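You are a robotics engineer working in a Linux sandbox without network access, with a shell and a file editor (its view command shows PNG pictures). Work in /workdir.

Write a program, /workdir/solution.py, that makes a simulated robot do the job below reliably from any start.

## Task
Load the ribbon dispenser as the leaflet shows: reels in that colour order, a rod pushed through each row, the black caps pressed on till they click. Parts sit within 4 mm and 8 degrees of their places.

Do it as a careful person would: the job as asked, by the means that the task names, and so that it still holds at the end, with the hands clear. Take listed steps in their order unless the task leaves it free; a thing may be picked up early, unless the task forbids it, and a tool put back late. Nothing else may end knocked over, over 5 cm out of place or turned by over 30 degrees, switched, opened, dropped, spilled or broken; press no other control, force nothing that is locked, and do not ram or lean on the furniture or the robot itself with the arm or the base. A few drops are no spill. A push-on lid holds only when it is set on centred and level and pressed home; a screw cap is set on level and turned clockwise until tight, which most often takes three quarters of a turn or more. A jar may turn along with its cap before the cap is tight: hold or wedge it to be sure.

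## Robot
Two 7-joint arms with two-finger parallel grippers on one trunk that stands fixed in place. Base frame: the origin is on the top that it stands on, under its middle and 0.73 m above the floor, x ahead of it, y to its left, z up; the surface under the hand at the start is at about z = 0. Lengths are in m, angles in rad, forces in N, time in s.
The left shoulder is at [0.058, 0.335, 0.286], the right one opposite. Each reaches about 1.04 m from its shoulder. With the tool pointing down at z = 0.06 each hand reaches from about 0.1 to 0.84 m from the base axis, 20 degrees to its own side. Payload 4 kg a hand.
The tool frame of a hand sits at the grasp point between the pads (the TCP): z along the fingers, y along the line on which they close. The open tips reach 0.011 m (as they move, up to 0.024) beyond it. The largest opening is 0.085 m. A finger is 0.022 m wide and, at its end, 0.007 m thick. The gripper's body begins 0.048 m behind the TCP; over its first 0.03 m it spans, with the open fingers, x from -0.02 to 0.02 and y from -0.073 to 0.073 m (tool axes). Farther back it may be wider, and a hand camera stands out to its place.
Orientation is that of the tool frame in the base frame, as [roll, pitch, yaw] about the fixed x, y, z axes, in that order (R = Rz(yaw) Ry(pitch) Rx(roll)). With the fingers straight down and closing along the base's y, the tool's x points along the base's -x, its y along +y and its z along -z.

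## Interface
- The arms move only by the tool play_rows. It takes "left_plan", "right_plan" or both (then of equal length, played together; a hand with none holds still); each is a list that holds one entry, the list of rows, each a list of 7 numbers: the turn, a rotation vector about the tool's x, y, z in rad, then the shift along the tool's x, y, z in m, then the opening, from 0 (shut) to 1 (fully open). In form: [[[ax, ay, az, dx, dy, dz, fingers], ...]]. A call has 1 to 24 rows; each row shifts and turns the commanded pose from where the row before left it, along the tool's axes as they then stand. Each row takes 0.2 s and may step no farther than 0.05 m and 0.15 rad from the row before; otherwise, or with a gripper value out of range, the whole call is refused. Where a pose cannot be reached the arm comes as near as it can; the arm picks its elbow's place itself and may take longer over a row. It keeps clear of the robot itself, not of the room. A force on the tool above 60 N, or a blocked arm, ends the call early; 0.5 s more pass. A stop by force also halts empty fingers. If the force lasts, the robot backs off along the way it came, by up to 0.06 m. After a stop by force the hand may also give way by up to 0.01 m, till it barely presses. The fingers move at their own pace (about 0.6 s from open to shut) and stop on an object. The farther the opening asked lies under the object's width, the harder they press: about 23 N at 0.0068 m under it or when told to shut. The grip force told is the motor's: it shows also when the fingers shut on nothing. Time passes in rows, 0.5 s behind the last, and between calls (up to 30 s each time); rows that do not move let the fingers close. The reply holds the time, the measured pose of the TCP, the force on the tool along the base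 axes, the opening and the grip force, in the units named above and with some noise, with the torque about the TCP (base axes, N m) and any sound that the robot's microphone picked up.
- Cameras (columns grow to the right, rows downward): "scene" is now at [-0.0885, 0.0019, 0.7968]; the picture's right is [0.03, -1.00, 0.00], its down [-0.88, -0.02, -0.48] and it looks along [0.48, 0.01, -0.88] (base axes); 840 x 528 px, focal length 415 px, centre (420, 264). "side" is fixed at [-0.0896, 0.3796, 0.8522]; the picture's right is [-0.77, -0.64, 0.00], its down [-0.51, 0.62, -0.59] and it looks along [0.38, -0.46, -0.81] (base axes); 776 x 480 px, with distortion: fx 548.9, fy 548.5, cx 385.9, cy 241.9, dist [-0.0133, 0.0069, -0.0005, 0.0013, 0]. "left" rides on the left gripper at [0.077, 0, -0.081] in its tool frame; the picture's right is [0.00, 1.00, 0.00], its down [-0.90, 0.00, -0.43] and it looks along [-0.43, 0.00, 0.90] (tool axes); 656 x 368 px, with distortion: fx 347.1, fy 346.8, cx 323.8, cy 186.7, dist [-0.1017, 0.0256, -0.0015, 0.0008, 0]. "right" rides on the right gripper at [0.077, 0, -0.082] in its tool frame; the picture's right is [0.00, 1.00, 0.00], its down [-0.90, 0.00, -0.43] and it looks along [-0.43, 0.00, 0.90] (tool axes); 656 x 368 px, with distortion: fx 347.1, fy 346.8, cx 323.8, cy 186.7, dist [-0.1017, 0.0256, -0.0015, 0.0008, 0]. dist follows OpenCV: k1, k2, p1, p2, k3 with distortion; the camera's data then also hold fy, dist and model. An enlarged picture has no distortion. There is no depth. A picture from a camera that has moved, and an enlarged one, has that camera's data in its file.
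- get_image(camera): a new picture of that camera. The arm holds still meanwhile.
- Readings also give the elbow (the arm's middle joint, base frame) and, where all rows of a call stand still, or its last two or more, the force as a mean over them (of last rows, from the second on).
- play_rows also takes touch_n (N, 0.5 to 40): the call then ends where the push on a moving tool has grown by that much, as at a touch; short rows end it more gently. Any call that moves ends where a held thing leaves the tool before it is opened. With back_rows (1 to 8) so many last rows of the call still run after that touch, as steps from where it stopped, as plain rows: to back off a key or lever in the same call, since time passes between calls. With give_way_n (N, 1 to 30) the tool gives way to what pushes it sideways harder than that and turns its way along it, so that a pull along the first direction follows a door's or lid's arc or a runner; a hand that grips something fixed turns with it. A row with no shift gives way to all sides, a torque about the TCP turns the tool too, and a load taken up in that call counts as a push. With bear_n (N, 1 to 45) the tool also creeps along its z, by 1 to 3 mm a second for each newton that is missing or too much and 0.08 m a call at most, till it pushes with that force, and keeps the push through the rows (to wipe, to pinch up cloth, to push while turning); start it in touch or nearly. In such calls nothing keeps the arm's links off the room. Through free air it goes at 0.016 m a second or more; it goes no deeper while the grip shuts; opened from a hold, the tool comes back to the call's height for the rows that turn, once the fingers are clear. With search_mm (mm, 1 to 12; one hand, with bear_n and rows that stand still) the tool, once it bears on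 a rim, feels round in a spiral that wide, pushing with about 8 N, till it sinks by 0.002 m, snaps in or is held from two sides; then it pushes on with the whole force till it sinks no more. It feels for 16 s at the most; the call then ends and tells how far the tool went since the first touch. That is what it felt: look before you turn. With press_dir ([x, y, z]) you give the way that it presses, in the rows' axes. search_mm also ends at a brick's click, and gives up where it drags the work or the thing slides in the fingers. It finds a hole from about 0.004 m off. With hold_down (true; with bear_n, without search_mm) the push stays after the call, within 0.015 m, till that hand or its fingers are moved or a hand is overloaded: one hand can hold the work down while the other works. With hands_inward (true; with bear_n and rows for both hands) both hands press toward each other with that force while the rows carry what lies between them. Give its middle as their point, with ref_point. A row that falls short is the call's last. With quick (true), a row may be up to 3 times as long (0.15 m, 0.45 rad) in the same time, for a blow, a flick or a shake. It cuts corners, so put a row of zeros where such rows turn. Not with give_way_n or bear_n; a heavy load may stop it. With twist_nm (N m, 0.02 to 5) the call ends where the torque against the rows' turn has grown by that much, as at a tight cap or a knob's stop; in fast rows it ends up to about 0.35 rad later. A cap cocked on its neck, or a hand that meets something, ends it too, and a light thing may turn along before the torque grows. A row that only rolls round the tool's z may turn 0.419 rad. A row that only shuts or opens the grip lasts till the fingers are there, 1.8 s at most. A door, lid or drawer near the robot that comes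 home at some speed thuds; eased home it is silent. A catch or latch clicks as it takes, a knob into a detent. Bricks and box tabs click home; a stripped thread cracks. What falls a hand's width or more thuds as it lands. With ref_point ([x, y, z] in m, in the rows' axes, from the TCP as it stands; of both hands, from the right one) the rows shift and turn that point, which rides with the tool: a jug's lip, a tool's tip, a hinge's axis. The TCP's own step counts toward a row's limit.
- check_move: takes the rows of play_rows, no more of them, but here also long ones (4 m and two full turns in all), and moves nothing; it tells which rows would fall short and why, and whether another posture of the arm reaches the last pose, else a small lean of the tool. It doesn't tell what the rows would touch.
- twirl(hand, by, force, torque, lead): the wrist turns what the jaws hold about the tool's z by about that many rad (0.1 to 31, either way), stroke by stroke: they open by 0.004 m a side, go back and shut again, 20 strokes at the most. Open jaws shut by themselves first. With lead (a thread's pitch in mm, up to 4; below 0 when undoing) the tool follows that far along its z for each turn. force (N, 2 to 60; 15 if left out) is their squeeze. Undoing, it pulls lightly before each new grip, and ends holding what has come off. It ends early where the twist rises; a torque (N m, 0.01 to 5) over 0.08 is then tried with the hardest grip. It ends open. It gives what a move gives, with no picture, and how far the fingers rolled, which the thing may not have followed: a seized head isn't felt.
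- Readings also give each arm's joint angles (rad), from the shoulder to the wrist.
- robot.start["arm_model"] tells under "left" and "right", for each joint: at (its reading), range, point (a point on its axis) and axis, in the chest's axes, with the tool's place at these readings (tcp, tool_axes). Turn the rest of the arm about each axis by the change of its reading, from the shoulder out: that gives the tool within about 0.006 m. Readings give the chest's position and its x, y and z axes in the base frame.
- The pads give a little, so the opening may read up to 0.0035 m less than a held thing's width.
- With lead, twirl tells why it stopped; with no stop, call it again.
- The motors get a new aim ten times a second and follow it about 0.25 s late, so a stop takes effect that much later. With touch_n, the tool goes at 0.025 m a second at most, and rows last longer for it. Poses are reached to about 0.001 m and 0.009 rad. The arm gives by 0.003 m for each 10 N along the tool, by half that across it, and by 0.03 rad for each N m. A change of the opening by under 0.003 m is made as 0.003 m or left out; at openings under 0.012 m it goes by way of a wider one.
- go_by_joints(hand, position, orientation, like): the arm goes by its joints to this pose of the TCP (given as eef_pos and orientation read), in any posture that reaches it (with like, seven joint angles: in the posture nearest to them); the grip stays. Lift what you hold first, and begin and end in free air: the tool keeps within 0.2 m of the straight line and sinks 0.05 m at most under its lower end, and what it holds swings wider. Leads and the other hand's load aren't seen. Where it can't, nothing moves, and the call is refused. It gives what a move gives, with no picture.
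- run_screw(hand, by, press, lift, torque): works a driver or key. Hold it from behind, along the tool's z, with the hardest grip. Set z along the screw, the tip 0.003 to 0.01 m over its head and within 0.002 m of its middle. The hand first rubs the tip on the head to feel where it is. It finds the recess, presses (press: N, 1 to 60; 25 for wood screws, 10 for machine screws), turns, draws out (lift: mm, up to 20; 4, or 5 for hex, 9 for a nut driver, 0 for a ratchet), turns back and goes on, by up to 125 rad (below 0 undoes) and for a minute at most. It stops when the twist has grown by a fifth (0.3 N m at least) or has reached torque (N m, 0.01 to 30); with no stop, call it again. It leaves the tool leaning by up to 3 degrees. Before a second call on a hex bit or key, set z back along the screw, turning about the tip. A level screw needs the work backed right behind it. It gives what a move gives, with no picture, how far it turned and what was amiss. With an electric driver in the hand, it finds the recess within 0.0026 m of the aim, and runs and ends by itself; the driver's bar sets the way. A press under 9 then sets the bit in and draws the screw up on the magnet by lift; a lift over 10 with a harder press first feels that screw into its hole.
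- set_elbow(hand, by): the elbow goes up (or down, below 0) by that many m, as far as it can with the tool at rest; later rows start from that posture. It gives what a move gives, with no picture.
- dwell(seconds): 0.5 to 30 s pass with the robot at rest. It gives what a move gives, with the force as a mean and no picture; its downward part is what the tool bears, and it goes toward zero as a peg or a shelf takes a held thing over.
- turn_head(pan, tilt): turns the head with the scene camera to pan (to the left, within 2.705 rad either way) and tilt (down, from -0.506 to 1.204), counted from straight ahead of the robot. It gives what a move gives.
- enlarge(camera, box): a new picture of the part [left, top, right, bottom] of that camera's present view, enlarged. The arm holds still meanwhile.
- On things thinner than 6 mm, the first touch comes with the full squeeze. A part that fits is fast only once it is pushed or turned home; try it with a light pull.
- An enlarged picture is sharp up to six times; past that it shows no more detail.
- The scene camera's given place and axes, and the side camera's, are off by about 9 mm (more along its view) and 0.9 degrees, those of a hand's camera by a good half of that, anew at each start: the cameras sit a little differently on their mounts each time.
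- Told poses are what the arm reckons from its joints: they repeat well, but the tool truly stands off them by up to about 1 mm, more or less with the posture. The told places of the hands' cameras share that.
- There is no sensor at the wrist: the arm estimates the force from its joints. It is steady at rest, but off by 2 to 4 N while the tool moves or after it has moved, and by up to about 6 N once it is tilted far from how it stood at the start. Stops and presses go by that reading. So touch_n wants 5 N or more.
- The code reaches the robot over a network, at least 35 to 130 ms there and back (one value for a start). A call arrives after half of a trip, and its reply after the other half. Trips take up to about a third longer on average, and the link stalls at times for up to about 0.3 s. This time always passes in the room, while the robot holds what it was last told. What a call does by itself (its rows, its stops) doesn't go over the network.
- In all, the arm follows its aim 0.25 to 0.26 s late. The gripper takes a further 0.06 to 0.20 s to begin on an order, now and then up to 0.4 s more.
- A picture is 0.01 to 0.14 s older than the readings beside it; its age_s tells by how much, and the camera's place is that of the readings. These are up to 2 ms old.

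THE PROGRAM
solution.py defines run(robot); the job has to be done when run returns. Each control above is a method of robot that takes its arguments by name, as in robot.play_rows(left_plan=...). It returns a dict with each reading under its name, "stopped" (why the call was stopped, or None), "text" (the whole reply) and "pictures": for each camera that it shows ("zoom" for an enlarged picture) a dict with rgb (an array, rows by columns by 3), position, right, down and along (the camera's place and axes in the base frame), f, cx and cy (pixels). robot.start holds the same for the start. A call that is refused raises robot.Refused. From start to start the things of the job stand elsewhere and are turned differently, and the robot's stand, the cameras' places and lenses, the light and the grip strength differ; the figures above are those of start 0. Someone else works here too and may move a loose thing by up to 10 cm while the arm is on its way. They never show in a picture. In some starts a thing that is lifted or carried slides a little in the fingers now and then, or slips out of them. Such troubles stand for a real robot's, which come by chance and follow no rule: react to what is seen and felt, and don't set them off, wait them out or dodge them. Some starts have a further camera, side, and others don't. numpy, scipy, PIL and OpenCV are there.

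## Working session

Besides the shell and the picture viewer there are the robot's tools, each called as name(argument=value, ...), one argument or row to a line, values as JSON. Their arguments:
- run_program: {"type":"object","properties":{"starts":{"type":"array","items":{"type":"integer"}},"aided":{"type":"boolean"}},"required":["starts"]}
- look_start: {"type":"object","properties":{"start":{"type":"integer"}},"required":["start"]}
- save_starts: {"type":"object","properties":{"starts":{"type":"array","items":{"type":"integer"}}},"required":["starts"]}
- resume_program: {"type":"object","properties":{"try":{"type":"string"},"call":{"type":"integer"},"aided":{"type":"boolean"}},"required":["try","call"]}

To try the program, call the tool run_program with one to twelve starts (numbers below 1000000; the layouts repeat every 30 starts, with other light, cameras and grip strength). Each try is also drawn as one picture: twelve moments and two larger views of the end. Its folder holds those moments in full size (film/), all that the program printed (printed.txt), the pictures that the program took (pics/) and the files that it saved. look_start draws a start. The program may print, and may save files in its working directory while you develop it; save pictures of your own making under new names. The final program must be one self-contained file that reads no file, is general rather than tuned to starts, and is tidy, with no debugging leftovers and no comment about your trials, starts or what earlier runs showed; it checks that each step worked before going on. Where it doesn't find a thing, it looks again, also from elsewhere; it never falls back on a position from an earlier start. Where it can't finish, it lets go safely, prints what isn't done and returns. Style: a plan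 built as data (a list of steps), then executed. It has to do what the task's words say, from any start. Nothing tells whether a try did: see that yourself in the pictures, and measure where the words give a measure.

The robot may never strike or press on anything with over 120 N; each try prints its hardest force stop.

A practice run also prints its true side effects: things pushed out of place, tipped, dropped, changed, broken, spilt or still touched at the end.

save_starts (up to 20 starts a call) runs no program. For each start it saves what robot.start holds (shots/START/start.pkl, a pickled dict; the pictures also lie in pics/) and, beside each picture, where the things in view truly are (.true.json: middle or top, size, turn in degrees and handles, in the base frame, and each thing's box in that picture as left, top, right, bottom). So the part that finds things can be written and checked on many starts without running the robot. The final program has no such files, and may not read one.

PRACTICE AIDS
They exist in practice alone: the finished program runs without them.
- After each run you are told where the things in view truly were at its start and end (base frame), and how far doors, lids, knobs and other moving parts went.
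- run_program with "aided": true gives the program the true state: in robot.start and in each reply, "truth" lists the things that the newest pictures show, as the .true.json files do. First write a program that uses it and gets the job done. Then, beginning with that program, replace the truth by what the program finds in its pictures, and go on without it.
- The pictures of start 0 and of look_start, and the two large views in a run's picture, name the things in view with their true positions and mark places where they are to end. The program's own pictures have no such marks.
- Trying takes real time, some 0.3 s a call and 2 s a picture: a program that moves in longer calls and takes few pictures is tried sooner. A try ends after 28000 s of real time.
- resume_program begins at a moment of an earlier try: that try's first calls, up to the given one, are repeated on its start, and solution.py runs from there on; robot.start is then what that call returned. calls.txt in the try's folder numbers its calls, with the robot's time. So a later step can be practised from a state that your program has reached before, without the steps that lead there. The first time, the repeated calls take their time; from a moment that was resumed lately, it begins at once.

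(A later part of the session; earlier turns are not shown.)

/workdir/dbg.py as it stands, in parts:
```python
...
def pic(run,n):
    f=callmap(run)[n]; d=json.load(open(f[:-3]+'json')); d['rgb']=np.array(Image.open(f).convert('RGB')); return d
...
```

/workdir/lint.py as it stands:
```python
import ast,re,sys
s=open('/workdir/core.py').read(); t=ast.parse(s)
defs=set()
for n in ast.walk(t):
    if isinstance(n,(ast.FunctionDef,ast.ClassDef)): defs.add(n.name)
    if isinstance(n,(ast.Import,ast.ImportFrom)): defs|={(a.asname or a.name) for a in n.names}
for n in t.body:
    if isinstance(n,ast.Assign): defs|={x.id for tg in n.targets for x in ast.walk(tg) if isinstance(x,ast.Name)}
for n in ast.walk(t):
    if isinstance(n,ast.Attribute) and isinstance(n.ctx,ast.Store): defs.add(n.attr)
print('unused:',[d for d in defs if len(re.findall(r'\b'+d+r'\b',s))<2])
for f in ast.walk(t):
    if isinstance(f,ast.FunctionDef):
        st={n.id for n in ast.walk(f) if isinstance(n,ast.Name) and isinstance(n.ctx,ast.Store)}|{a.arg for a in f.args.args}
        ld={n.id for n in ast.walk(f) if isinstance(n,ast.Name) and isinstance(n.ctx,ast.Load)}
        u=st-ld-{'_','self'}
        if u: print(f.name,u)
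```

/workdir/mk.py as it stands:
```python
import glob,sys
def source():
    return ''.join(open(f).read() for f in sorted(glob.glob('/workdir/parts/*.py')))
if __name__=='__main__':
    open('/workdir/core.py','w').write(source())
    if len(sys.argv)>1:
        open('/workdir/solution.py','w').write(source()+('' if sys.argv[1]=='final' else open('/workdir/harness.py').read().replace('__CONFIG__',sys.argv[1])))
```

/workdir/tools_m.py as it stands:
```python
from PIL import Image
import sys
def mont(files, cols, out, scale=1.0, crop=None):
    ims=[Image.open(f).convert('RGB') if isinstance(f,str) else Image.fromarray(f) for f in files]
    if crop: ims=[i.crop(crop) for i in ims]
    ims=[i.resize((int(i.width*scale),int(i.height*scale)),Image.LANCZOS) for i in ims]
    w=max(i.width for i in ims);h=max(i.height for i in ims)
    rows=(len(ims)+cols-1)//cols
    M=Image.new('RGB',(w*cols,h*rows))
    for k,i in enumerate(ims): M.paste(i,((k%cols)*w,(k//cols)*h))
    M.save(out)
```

resume_program(
  try="058_start61167",
  call=226,
)

```text
start 61167: the program ran to its end; ended at 839 s after 262 calls; force stops 0; side effects: none; picture: runs/059_start61167/film.png
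truly, at the start (base frame, m): green ribbon reel middle [0.242, 0.246, 0.036], turned 0.0 degrees; teal ribbon reel middle [0.337, 0.09, 0.036], turned 0.0 degrees; blue ribbon reel middle [0.242, 0.142, 0.036], turned 0.0 degrees; purple ribbon reel middle [0.337, 0.194, 0.036], turned 0.0 degrees; wooden rod middle [0.203, -0.288, 0.027], turned -157.0 degrees; pink ribbon reel middle [0.242, 0.194, 0.036], turned 0.0 degrees; red ribbon reel middle [0.337, 0.246, 0.036], turned 0.0 degrees; orange ribbon reel middle [0.242, 0.09, 0.036], turned 0.0 degrees; yellow ribbon reel middle [0.337, 0.142, 0.036], turned 0.0 degrees; wooden rod middle [0.161, -0.288, 0.027], turned -157.0 degrees; black end cap middle [0.172, 0.054, 0.022], turned 0.0 degrees; black end cap middle [0.172, 0.109, 0.022], turned 0.0 degrees; ribbon leaflet middle [0.546, -0.057, 0.133], turned -93.0 degrees; ribbon dispenser middle [0.285, -0.07, 0.036], turned -90.0 degrees; ribbon work board middle [0.275, -0.07, 0.013], turned -90.0 degrees
truly, at the end (base frame, m): green ribbon reel middle [0.247, -0.042, 0.042], turned 179.0 degrees; teal ribbon reel middle [0.247, -0.074, 0.042], turned -1.0 degrees; blue ribbon reel middle [0.248, -0.106, 0.042], turned -1.0 degrees; purple ribbon reel middle [0.247, -0.138, 0.042], turned -1.0 degrees; wooden rod middle [0.327, -0.097, 0.041], turned 179.0 degrees; pink ribbon reel middle [0.328, -0.043, 0.042], turned 179.0 degrees; red ribbon reel middle [0.326, -0.076, 0.042], turned -1.0 degrees; orange ribbon reel middle [0.328, -0.107, 0.042], turned -1.0 degrees; yellow ribbon reel middle [0.326, -0.138, 0.042], turned -1.0 degrees; wooden rod middle [0.247, -0.096, 0.041], turned 180.0 degrees; black end cap middle [0.248, -0.007,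 0.041], turned 0.0 degrees; black end cap middle [0.328, -0.008, 0.041], turned -1.0 degrees
red reel of the far row: no longer seen in its place
pink reel of the far row: no longer seen in its place
wood rod of the far row: the rod had stuck, and has been drawn out for a new start
pink reel of the far row: no longer seen in its place
Done
```

```bash
cd /workdir && grep -v "shows_done\|squeeze" runs/059_start61167/log.txt | cut -c1-150 | head -34; cat > t58.py <<'E'
from dbg import *
import sys
r=sys.argv[1]; ims=[cv2.resize(pic(r,int(n))['rgb'],(656,400)) for n in sys.argv[2:]]; mont(ims,3,'v.png',0.8)
E
```

```text
   fit [3] scene 0.58 [284.8 -70.7   0.2] 
   inspect [7, 10] red reel score 0.56 at [323.9 -56.6  49.5] axis [-0.01, 0.98, 0.19] 
PRINT red reel of the far row: no longer seen in its place
   inspect [12, 15] pink reel score 0.51 at [323.6 -21.2  51.8] axis [0.0, 0.93, -0.36] 
PRINT pink reel of the far row: no longer seen in its place
   sightings [19, 20] wood rod 0.55[ 159 -286   28] 0.39[ 334 -117   28] 0.37[352 166  28] 0.37[254 164  28]
STEP wood rod of the far row try 2 call 20 t 406.8 real 32 cpu 15
   row_match [21] wood rod score 0.50 at [ 325.6 -114.7   44.7] axis [0.03, 1.0, 0.09] 
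   inspect [23, 26] wood rod score 0.53 at [ 324.9 -115.    44.8] axis [-0.02, 0.99, 0.15] 
   GRASP wood rod axis [1.0, -0.0, -0.0] tilt 0.15 room 8.9
   feel right 29 calls 1 True [-0.1 -0.  -0.3] F [ 1.3  0.5 -0.1] w 17.0
   fit [34] scene 0.29 [285.9 -71.   -4. ] 
   fit [34] scene 0.57 [286.7 -92.  -10.3] 
PRINT wood rod of the far row: the rod had stuck, and has been drawn out for a new start
   gauge 39 hold [50.   0.  18.8] 0.001 -> [50.1 -0.  20.4] -0.015  tilt 89.1
   feel right 41 calls 3 False [ 0.4 -0.1 10.8] F [-0.1  0.5 -0.7] w 7.8
   fit [48] scene 0.60 [286.7 -92.  -10.5] 
   inspect [52, 55] pink reel score 0.56 at [326.  -42.2  52.8] axis [0.02, 0.95, -0.32] 
PRINT pink reel of the far row: no longer seen in its place
STEP pink reel of the far row try 2 call 58 t 476.7 real 86 cpu 27
   inspect [61, 64] pink reel score 0.57 at [326.5 -42.7  52.9] axis [0.02, 0.94, -0.33] 
   GRASP pink reel axis [-1.0, 0.0, 0.2] tilt 0.18 room 1.4
   feel left 67 calls 1 True [ 0.5 -0.4  0.7] F [-0.7 -1.5  0.5] w 66.2
   fit [70] scene 0.60 [286.7 -92.  -10.5] 
   check_hold [72] pink reel score 0.56 at [328.4 -45.5  98.3] axis [0.01, 1.0, -0.01] 
   feel left 74 calls 1 True [ 0.1 -0.4  0.7] F [-0.8  0.2  1.7] w 47.4
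   fit [82] scene 0.65 [286.7 -92.  -10.2] 
STEP wood rod of the far row try 3 call 83 t 514.3 real 113 cpu 36
   row_match [84] wood rod score 0.29 at [ 326.1 -134.9   44.8] axis [0.01, 1.0, 0.09] 
   inspect [86, 89] wood rod score 0.66 at [ 334.9 -295.8   17.8] axis [-0.0, 1.0, -0.04] 
   GRASP wood rod axis [1.0, 0.0, 0.0] tilt 0.04 room 3.8
   feel right 92 calls 1 True [-0.1  0.  -0.1] F [ 1.1 -0.4  0.6] w 16.6
   fit [95] scene 0.64 [286.7 -92.  -10.3] 
   gauge 100 hold [50.  -0.  19.1] 0.001 -> [50.   0.  18.9] -0.001  tilt 90.0
```

```bash
cd /workdir && python3 t58.py 059_start61167 3 34 48; sed -n '29,35p' runs/059_start61167/calls.txt | tr '\n' ';'
```

```text
29 54.3 s get_image;30 57.3 s play_rows;31 59.2 s set_elbow;32 60.0 s play_rows;33 60.1 s get_image;34 62.1 s play_rows;35 62.2 s get_image;Traceback (most recent call last):
  File "/workdir/t58.py", line 3, in <module>
    r=sys.argv[1]; ims=[cv2.resize(pic(r,int(n))['rgb'],(656,400)) for n in sys.argv[2:]]; mont(ims,3,'v.png',0.8)
                                   ~~~^^^^^^^^^^
  File "/workdir/dbg.py", line 22, in pic
    f=callmap(run)[n]; d=json.load(open(f[:-3]+'json')); d['rgb']=np.array(Image.open(f).convert('RGB')); return d
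      ~~~~~~~^^^^^
  File "/workdir/dbg.py", line 19, in callmap
    N=[int(l[0]) for l in L if l[3] in('get_image','enlarge')]; assert len(F)>=len(N)-1,(len(F),len(N))
                                                                       ^^^^^^^^^^^^^^^^
AssertionError: (81, 146)
```

View /workdir/v.png

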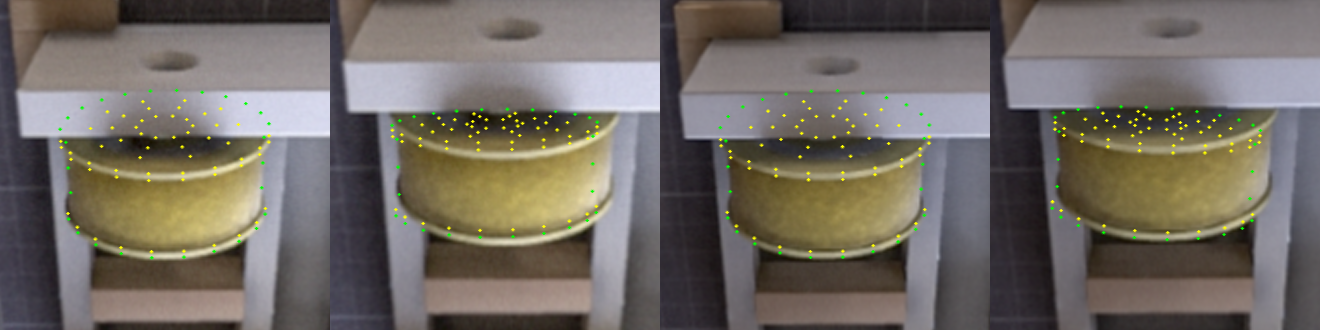

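```bash
cd /workdir && python3 mk.py final && cp solution.py final_v4.py && rm -rf parts_bak_v4 && cp -r parts parts_bak_v4 && python3 lint.py; awk 'length>120' solution.py; wc -l solution.py; ls runs | tail -5
```

```text
unused: ['run']
1806 solution.py
057_start61299
058_start41000
058_start61002
058_start61167
059_start61167
```

```bash
cd /workdir && sed -n 1,420p solution.py
```

```text
"""Load the ribbon dispenser: reels in the leaflet's order, two rods, two caps.

Lengths are in metres and angles in radians. The dispenser's frame has its origin on the
table under its middle, x away from the robot and y along the rods, from head to cap.
"""
from contextlib import suppress
from dataclasses import dataclass, field, replace
from functools import cache, partial
from itertools import product, zip_longest
from operator import itemgetter
from typing import Callable, NamedTuple

import cv2
import numpy as np
from scipy.optimize import linear_sum_assignment
from scipy.spatial.transform import Rotation

X, Y, Z = np.eye(3)
RANDOM = np.random.default_rng(0)


class Trouble(Exception):
    """An action did not come out as meant; the step may be tried again."""


# ---------------------------------------------------------------- geometry

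def turn(vector):
    return Rotation.from_rotvec(vector).as_matrix()


def rotvec(matrix):
    return Rotation.from_matrix(matrix).as_rotvec()


def norm(v):
    return np.sqrt(np.einsum("...i,...i", v, v))


def unit(v):
    return v / (norm(v)[..., None] + 1e-12)


def flat(v):
    return v * [1, 1, 0]


def heading(angle):
    return np.array([np.cos(angle), np.sin(angle), 0.0])


def angle_between(a, b):
    return np.arccos(np.clip(unit(a) @ unit(b), -1, 1))


def angle_about(axis, a, b):
    return np.arctan2(np.cross(a, b) @ axis, a @ b)


def frame(x, z=-Z):
    """Axes with this x, and z as near to the given one as it can be."""
    x = unit(x)
    z = unit(z - (z @ x) * x)
    return np.column_stack([x, np.cross(z, x), z])


def swing(a, b):
    """The shortest rotation that takes direction a to direction b."""
    return turn(unit(np.cross(a, b)) * angle_between(a, b))


def box(x, y, z):
    return np.sort([x, y, z], axis=1).T


def box_distance(points, boxes):
    """Signed distance of each point from the nearest of the boxes."""
    out = np.maximum(boxes[:, 0] - points[:, None], points[:, None] - boxes[:, 1])
    return (norm(np.maximum(out, 0)) + np.minimum(out.max(2), 0)).min(1)


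def hidden(points, eye, boxes):
    """Which of the points a box hides from the eye."""
    ray = eye - points + 1e-9
    start = points + 0.0008 * unit(ray)
    near = (boxes[:, 0] + 1e-4 - start[:, None]) / ray[:, None]
    far = (boxes[:, 1] - 1e-4 - start[:, None]) / ray[:, None]
    enter, leave = np.minimum(near, far).max(2), np.maximum(near, far).min(2)
    return ((leave > np.maximum(enter, 0)) & (enter < 1)).any(1)


# ---------------------------------------------------------------- pictures

def sample(image, uv):
    """Bilinear values of an image at pixel places of any shape; zero outside it."""
    points = np.asarray(uv, np.float32).reshape(-1, 2)
    grid = np.resize(points, (len(points) // 1024 + 1, 1024, 2))
    values = cv2.remap(image, grid, None, cv2.INTER_LINEAR)
    return values.reshape(-1, *image.shape[2:])[:len(points)].reshape(uv.shape[:-1] + image.shape[2:])


def blur(image, sigma):
    return cv2.GaussianBlur(image, (0, 0), sigma)


def peaks(score, count, apart):
    """The highest places of a map as (value, row, column), at least so many cells apart."""
    score, found = score.copy(), []
    for _ in range(count):
        row, column = np.unravel_index(np.argmax(score), score.shape)
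        found.append((score[row, column], row, column))
        cv2.circle(score, (int(column), int(row)), apart, float(score.min()), -1)
    return found


def climb(score, states, spread, levels, tidy=lambda states: states):
    """Improves the best of many states by random steps, ever smaller on ever sharper pictures."""
    for coarseness, keep in levels:
        values = score(states, coarseness)
        best = np.argsort(-values)[:keep]
        states, values = states[best], values[best]
        shape = (len(states), max(6, 400 // len(states)))
        for _ in range(6):
            steps = RANDOM.normal(size=(*shape, len(spread))) * RANDOM.uniform(0.2, 1.3, (*shape, 1))
            tries = tidy((states[:, None] + coarseness * spread * steps).reshape(-1, len(spread)))
            scores = np.column_stack([values, score(tries, coarseness).reshape(shape)])
            tries = np.concatenate([states[:, None], tries.reshape(*shape, -1)], 1)
            states, values = tries[np.arange(len(states)), scores.argmax(1)], scores.max(1)
    return states[np.argmax(values)], values.max()


# Colours as (red against blue, green against both) in logarithms, counted from a dull grey,
# and the least share of that which is left in shade or sheen.
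TINT_AXES, DULL = np.float32(unit(np.array([[1, 0, -1], [-1, 2, -1]])).T), np.float32([0.03, -0.08])
RIBBONS = {"red": (0.47, -0.35), "orange": (0.69, 0.11), "yellow": (0.63, 0.36), "green": (-0.15, 0.51),
           "teal": (-0.66, 0.42), "blue": (-0.68, 0.04), "purple": (-0.30, -0.28), "pink": (0.08, -0.22)}
PALETTE = {**{name: (tint, 0.7) for name, tint in RIBBONS.items()},
           "wood": ((0.27, 0.09), 0.9), "table": ((0.08, 0.08), 0), "board": ((-0.12, 0), 0)}


def colour_tables():
    """For each colour, how likely it is at each place of the plane of tints. Wood in warm light looks orange."""
    tints = np.stack(np.meshgrid(*[np.linspace(-2, 2, 401)] * 2), -1)
    odds = {}
    for name, (tint, least) in PALETTE.items():
        share = np.clip(tints @ tint / np.dot(tint, tint), least, 1.8 if name in RIBBONS else 1.2)
        odds[name] = (1 + (norm(tints - share[..., None] * tint) / 0.08) ** 2) ** -4
    tables = {name: np.float32(value / sum(odds.values())) for name, value in odds.items()}
    return tables | {"wood": tables["wood"] + tables["orange"]}


COLOURS = colour_tables()


@dataclass
class Camera:
    """What is learnt about a camera: how it sits off its told place, and its picture of grey."""
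    name: str
    mount: np.ndarray = field(default_factory=lambda: np.zeros(6))
    grey: np.ndarray = field(default_factory=lambda: np.ones(3))


class View:
    """One picture, freed of distortion, and the geometry of the camera that took it."""

    def __init__(self, picture, camera):
        self.camera = camera
        self.told_eye = np.array(picture["position"], float)
        u, _, vt = np.linalg.svd(np.array([picture[k] for k in ("right", "down", "along")], float).T)
        self.told_axes = u @ vt
        self.focal = float(picture["f"])
        self.centre = np.array([picture["cx"], picture["cy"]], float) - 0.5
        self.rgb = np.asarray(picture["rgb"], np.float32)
        if np.any(picture.get("dist", 0)):
            told, plain = (np.array([[self.focal, 0, self.centre[0]], [0, f, self.centre[1]], [0, 0, 1]])
                           for f in (picture["fy"], self.focal))
            self.rgb = cv2.undistort(self.rgb, told, np.array(picture["dist"], float), None, plain)
        self.tone = blur(np.sqrt(self.rgb + 4), 0.9)
        self.size = np.array(self.rgb.shape[1::-1])

    @property
    def eye(self):
        return self.told_eye + self.told_axes @ self.camera.mount[:3]

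    @property
    def axes(self):
        return self.told_axes @ turn(self.camera.mount[3:])

    def project(self, points):
        local = (points - self.eye) @ self.axes
        return local[..., :2] / np.maximum(local[..., 2:], 0.005) * self.focal + self.centre

    def ray(self, uv):
        return unit(self.axes @ [*(uv - self.centre) / self.focal, 1])

    def on_level(self, uv, z):
        ray = self.ray(uv)
        return self.eye + ray * (z - self.eye[2]) / min(ray[2], -0.01)

    def crisp_edges(self, point, spread):
        """Thin edges as vectors at twice their normal's angle, without soft shadows and the board's lines.

        Those lines are taken to spread by that many pixels in the picture.
        """
        size = 2 * int(0.00055 * self.scale(point) + spread / 2 + 0.5) + 1
        tone = cv2.morphologyEx(self.tone, cv2.MORPH_OPEN, np.ones((size, size), np.uint8))
        slopes = [cv2.Sobel(tone, -1, *order) / 8 for order in ((1, 0), (0, 1))]
        ridge = cv2.Canny(*(np.int16(100 * slope) for slope in slopes), 5, 10, L2gradient=True) > 0
        gx, gy = (slope - blur(slope, 3) for slope in slopes)
        doubled = np.dstack([(gx * gx - gy * gy).sum(2), 2 * (gx * gy).sum(2)])
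        return doubled * (ridge / (norm(doubled) + 0.03))[..., None]

    def tint_and_shade(self):
        light = np.log((blur(self.rgb, 1.0) + 3) / np.float32(self.camera.grey))
        return light @ TINT_AXES - DULL, light.max(2)

    def likeness(self, colour, point):
        """Up to 1, how much each pixel has that colour. Black is what is darker than its surroundings there."""
        tint, shade = self.tint_and_shade()
        if colour != "black":
            return sample(COLOURS[colour], 200 + 100 * tint) * np.clip(shade + 2.6, 0, 1)
        shrink = min(1, 500 / self.scale(point))
        small = cv2.resize(np.uint8(np.clip(160 + 40 * shade, 0, 255)), None, fx=shrink, fy=shrink)
        around = (np.float32(cv2.resize(cv2.medianBlur(small, 31), tuple(self.size))) - 160) / 40
        coloured = (1 - sample(COLOURS["table"] + COLOURS["board"], 200 + 100 * tint)) * np.clip(shade + 2, 0, 1)
        return np.clip((around - shade - 0.05) / 0.5, 0, 1) - 2 * coloured

    def inside(self, uv, margin=3):
        return ((uv >= margin) & (uv <= self.size - 1 - margin)).all(-1)

    def scale(self, point):
        """Pixels per metre at that point."""
        return self.focal / ((point - self.eye) @ self.axes[:, 2])

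    def best_outline(self, outlines, normal, span):
        """Of many outlines of a bright thing, spread over that span, the one that fits best."""
        light, out = blur(self.tone.mean(2), max(1, span / 20)), max(1.5, span / 12) * normal
        drop = sample(light, outlines - out) - sample(light, outlines + out)
        return outlines[np.argmax((np.tanh(drop) * self.inside(outlines, 6)).sum(1))]

    def nearest_edges(self, image, uv, normal, span):
        """For each place, the offset of the image's best edge along its normal, and whether there is one."""
        steps = np.arange(-span - 1, span + 1.01, 0.5)
        tangent = normal[:, ::-1] * [-1, 1]
        line = uv[:, None] + steps[:, None] * normal[:, None]
        profile = sum(sample(image, line + k * tangent[:, None]) for k in range(-2, 3)) / 5
        slope, steps = norm(profile[:, 2:] - profile[:, :-2]), steps[1:-1]
        best = np.clip(np.argmax(slope * np.exp(-0.5 * (steps / span) ** 2), 1), 1, len(steps) - 2)
        a, b, c = (slope[np.arange(len(uv)), best + k] for k in (-1, 0, 1))
        offset = steps[best] + 0.25 * np.clip((a - c) / np.minimum(a - 2 * b + c, -1e-6), -2, 2)
        return offset, (b >= np.maximum(a, c)) & (b > 0.2)

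    def gauge(self, point, way, radius):
        """Moves a point of a wooden shaft's axis along its ray, to where the shaft is as wide as it is seen.

        Its edges are taken in red and green against blue, where the board's lines and shadows hardly show.
        """
        tone = self.tone * np.float32(np.sqrt(self.camera.grey.mean() / self.camera.grey))
        warmth = tone[..., :2] - tone[..., 2:]
        line, across = point + np.linspace(-0.004, 0.004, 15)[:, None] * way, unit(np.cross(way, point - self.eye))
        left, right = (self.project(line + side * radius * across) for side in (-1, 1))
        (a, found_a), (b, found_b) = (self.nearest_edges(warmth, uv, unit(right - left), 45) for uv in (left, right))
        found = found_a & found_b & self.inside(left) & self.inside(right)
        if found.sum() < 6:
            raise Trouble("the shaft's edges can't be made out")
        return self.eye + (point - self.eye) / np.median((1 + (b - a) / norm(right - left))[found])


def plane_grid(origin, u, v, half_u, half_v, cell):
    """Points of a plane, rows along u and columns along v."""
    a, b = np.arange(-half_u, half_u, cell), np.arange(-half_v, half_v, cell)
    return origin + a[:, None, None] * u + b[None, :, None] * v


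# ---------------------------------------------------------------- the dispenser

BOARD_Z, WALL_Z, AXLE_Z = 0.012, 0.060, 0.042
ROW_X, PITCH, WALL_IN, WALL_OUT = 0.040, 0.0318, 0.063, 0.073
WALLS = [box((-0.07, 0.07), (s * WALL_IN, s * WALL_OUT), (BOARD_Z, WALL_Z)) for s in (1, -1)]
RAILS = [box((s * a, s * b), (-WALL_IN, WALL_IN), (BOARD_Z, 0.0284))
         for s in (1, -1) for a, b in ((0.0102, 0.0187), (0.062, 0.0706))]
DIVIDERS = [box((s * 0.0187, s * 0.0615), (k * PITCH - 0.0053, k * PITCH + 0.0053), (BOARD_Z, 0.0336))
            for s in (1, -1) for k in (-1, 0, 1)]
SOLIDS = np.array(WALLS + RAILS + DIVIDERS)
BOARD = box((-0.145, 0.125), (-0.35, 0.35), (-1, BOARD_Z))
# The board holds reels, caps, rods and the dispenser between pairs of wooden rails.
# Each line has the pairs' middles in x, the rails' distances from those, their spans in y and their top.
CRADLES = [box((x + s * near, x + s * far), span, (BOARD_Z, top)) for middles, (near, far), spans, top in (
    ((-0.0435, 0.0515), (0.019, 0.027), [(0.143, 0.333)], 0.0215),
    ((-0.113,), (0.0075, 0.0115), [(0.115, 0.133), (0.169, 0.187)], 0.0155),
    ((-0.0825, -0.124), (0.0045, 0.0085), [(-0.156, -0.146), (-0.25, -0.24)], 0.027),
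    ((0,), (0.053, 0.079), [(0.055, 0.082), (-0.082, -0.055)], 0.022))
    for x, s, span in product(middles, (1, -1), spans)]
ON_BOARD = np.array([*SOLIDS, *CRADLES])
# How far a camera may be shifted along its axes, and turned about them.
HAND_MOUNT, HEAD_MOUNT = (0.004, 0.004, 0.008, *[0.008] * 3), (0.006, 0.006, 0.012, *[0.01] * 3)
AGREED, WELL_AGREED = 0.35, 0.6  # the share of the dispenser's edges that a fit has to find, and that ends a search
EDGE_SPAN = 0.0025  # neighbouring edges lie farther apart than twice this


def top_edges(boxes, along_x, along_y):
    """Points on the upper edges of boxes, each with its edge's direction, clockwise from above."""
    return [(np.where(way, low + t * (high - low), [*corner[:2], high[2]]), sense * way)
            for low, high in boxes for way, count, senses in ((X, along_x, (-1, 1)), (Y, along_y, (1, -1)))
            for corner, sense in zip((low, high), senses) for t in (np.arange(count) + 1) / (count + 1)]


EDGE_POINTS, EDGE_WAYS = map(np.array, zip(*top_edges(WALLS, 18, 3), *top_edges(RAILS, 0, 14),
                                           *top_edges(DIVIDERS, 5, 0)))


def off_axle(local):
    return np.hypot(abs(local[..., 0]) - ROW_X, local[..., 2] - AXLE_Z)


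class Dispenser:
    """Where the dispenser stands, as x, y and yaw."""

    def __init__(self, place):
        self.place = np.array(place, float)

    @property
    def axes(self):
        return turn(self.place[2] * Z)

    def at(self, local):
        return np.asarray(local) @ self.axes.T + flat(self.place)

    def local(self, points):
        return (points - flat(self.place)) @ self.axes

    @property
    def way(self):
        """The direction in which the rods go in."""
        return self.axes[:, 1]

    def distance(self, points):
        return box_distance(self.local(points), np.array([*ON_BOARD, BOARD]))

    def free_round(self, points):
        """How far the points keep from the dispenser and the cradles, and to one side of the board's edges."""
        local = self.local(points)
        beyond = box_distance(local - 0.5 * Z, BOARD[None])
        return min(box_distance(local, ON_BOARD).min(), max(beyond.min(), -beyond.max()))

    def entry(self, centre, axis):
        """Where along their axes rods pass into a row through its first wall; at infinity if they don't."""
        centre, axis = self.local(centre), axis @ self.axes
        along = -(WALL_OUT + centre[..., 1]) / np.maximum(axis[..., 1], 0.9)
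        passes = (off_axle(centre + along[..., None] * axis) < 0.006) & (axis[..., 1] > 0.96)
        return np.where(passes & (along > ROD_NECK - 0.005), along, np.inf)

    def on_tip(self, point):
        """Whether a cap with its middle there sits on the tip of a row's rod."""
        return off_axle(self.local(point)) < 0.008 and 0 < self.local(point)[1] - WALL_OUT < 0.025

    def edges_in(self, view, span):
        """The model's edge points that the view should show, with the edges found near them."""
        points = self.at(EDGE_POINTS)
        uv = view.project(points)
        normal = unit(view.project(self.at(EDGE_POINTS + 1e-4 * EDGE_WAYS)) - uv)[:, ::-1] * [1, -1]
        shown = view.inside(uv, 5) & ~hidden(EDGE_POINTS, self.local(view.eye), SOLIDS)
        index = np.flatnonzero(shown)
        uv, normal, scale = uv[index], normal[index], view.scale(points.mean(0))
        if span > EDGE_SPAN:
            shifts = plane_grid(0 * Z, X, Y, span, span, span / 15).reshape(-1, 1, 3)
            uv = view.best_outline(view.project(points[index] + shifts), normal, span * scale)
        offset, found = view.nearest_edges(view.tone, uv, normal, max(2, min(span, EDGE_SPAN) * scale))
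        return index[found], (uv + offset[:, None] * normal)[found], normal[found], len(index)

    def adjust(self, views, edges, place_sigma, mount_sigma, outlier):
        """Moves the place, and the mount of the views' camera, onto the edges. Tells what is left over."""
        camera = views[0].camera
        sigma = np.r_[place_sigma, place_sigma, 5 * place_sigma, mount_sigma]
        first, step = np.r_[self.place, camera.mount], np.zeros(9)
        prior = np.r_[0, 0, 0, camera.mount] / (sigma + 1e-12) * (sigma > 0)

        def misses(x):
            self.place, camera.mount = np.split(first + x * sigma, [3])
            return np.concatenate([((v.project(self.at(EDGE_POINTS[i])) - uv) * n).sum(1) / v.scale(flat(self.place))
                                   for v, (i, uv, n, _) in zip(views, edges)])

        miss = misses(step)
        slope = np.array([(misses(1e-3 * e) - miss) / 1e-3 for e in np.eye(9)]).T
        for _ in range(8):
            weight = 1 / (1 + ((miss + slope @ step) / outlier) ** 2) / 0.0004 ** 2
            step = -np.linalg.solve(slope.T @ (slope * weight[:, None]) + np.eye(9), slope.T @ (weight * miss) + prior)
        return abs(misses(step))

    def fit(self, views, spans, place_sigma, mount_sigma=(0,) * 6):
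        """Fits to the edges found within ever smaller spans. Tells what share of them agree."""
        for span in spans:
            edges = [self.edges_in(view, span) for view in views]
            miss = self.adjust(views, edges, place_sigma, mount_sigma, span / 4)
        return np.sum(miss < 0.0006) / max(40, sum(shown for *_, shown in edges))

    def fit_with_hand_camera(self, views, spans):
        """Like fit. Each of the arm's poses is a little off, so each view's edges are picked by a fit of its own."""
        self.fit(views, spans, 0.02, HAND_MOUNT)
        for _ in range(2):
            edges = []
            for view in views:
                alone = Dispenser(self.place)
                alone.fit([view], (0.004, 0.002, 0.002, 0.001), 0.003)
                edges.append(alone.edges_in(view, 0.001))
            miss = self.adjust(views, edges, 0.02, HAND_MOUNT, 0.002)
        return np.sum(miss < 0.001) / max(40, sum(shown for *_, shown in edges))

    def grey(self, views):
        """The colour in which these views show the grey tops of the walls."""
        points = self.at([[x, y, WALL_Z] for x in np.linspace(-0.06, 0.06, 13) for y in (-0.068, 0.068)])
        values = [sample(v.rgb, uv)[v.inside(uv)] for v in views for uv in [v.project(points)]]
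        return np.median(np.concatenate(values), 0) + 1


def best_hand_fit(views, guess):
    """Agreement, dispenser and mount of the best fit round the guess. Pockets and rows repeat; it may be one off."""
    def fit(place, mount, spans):
        views[0].camera.mount, found = mount.copy(), Dispenser(place)
        return found.fit_with_hand_camera(views, spans), found, views[0].camera.mount
```

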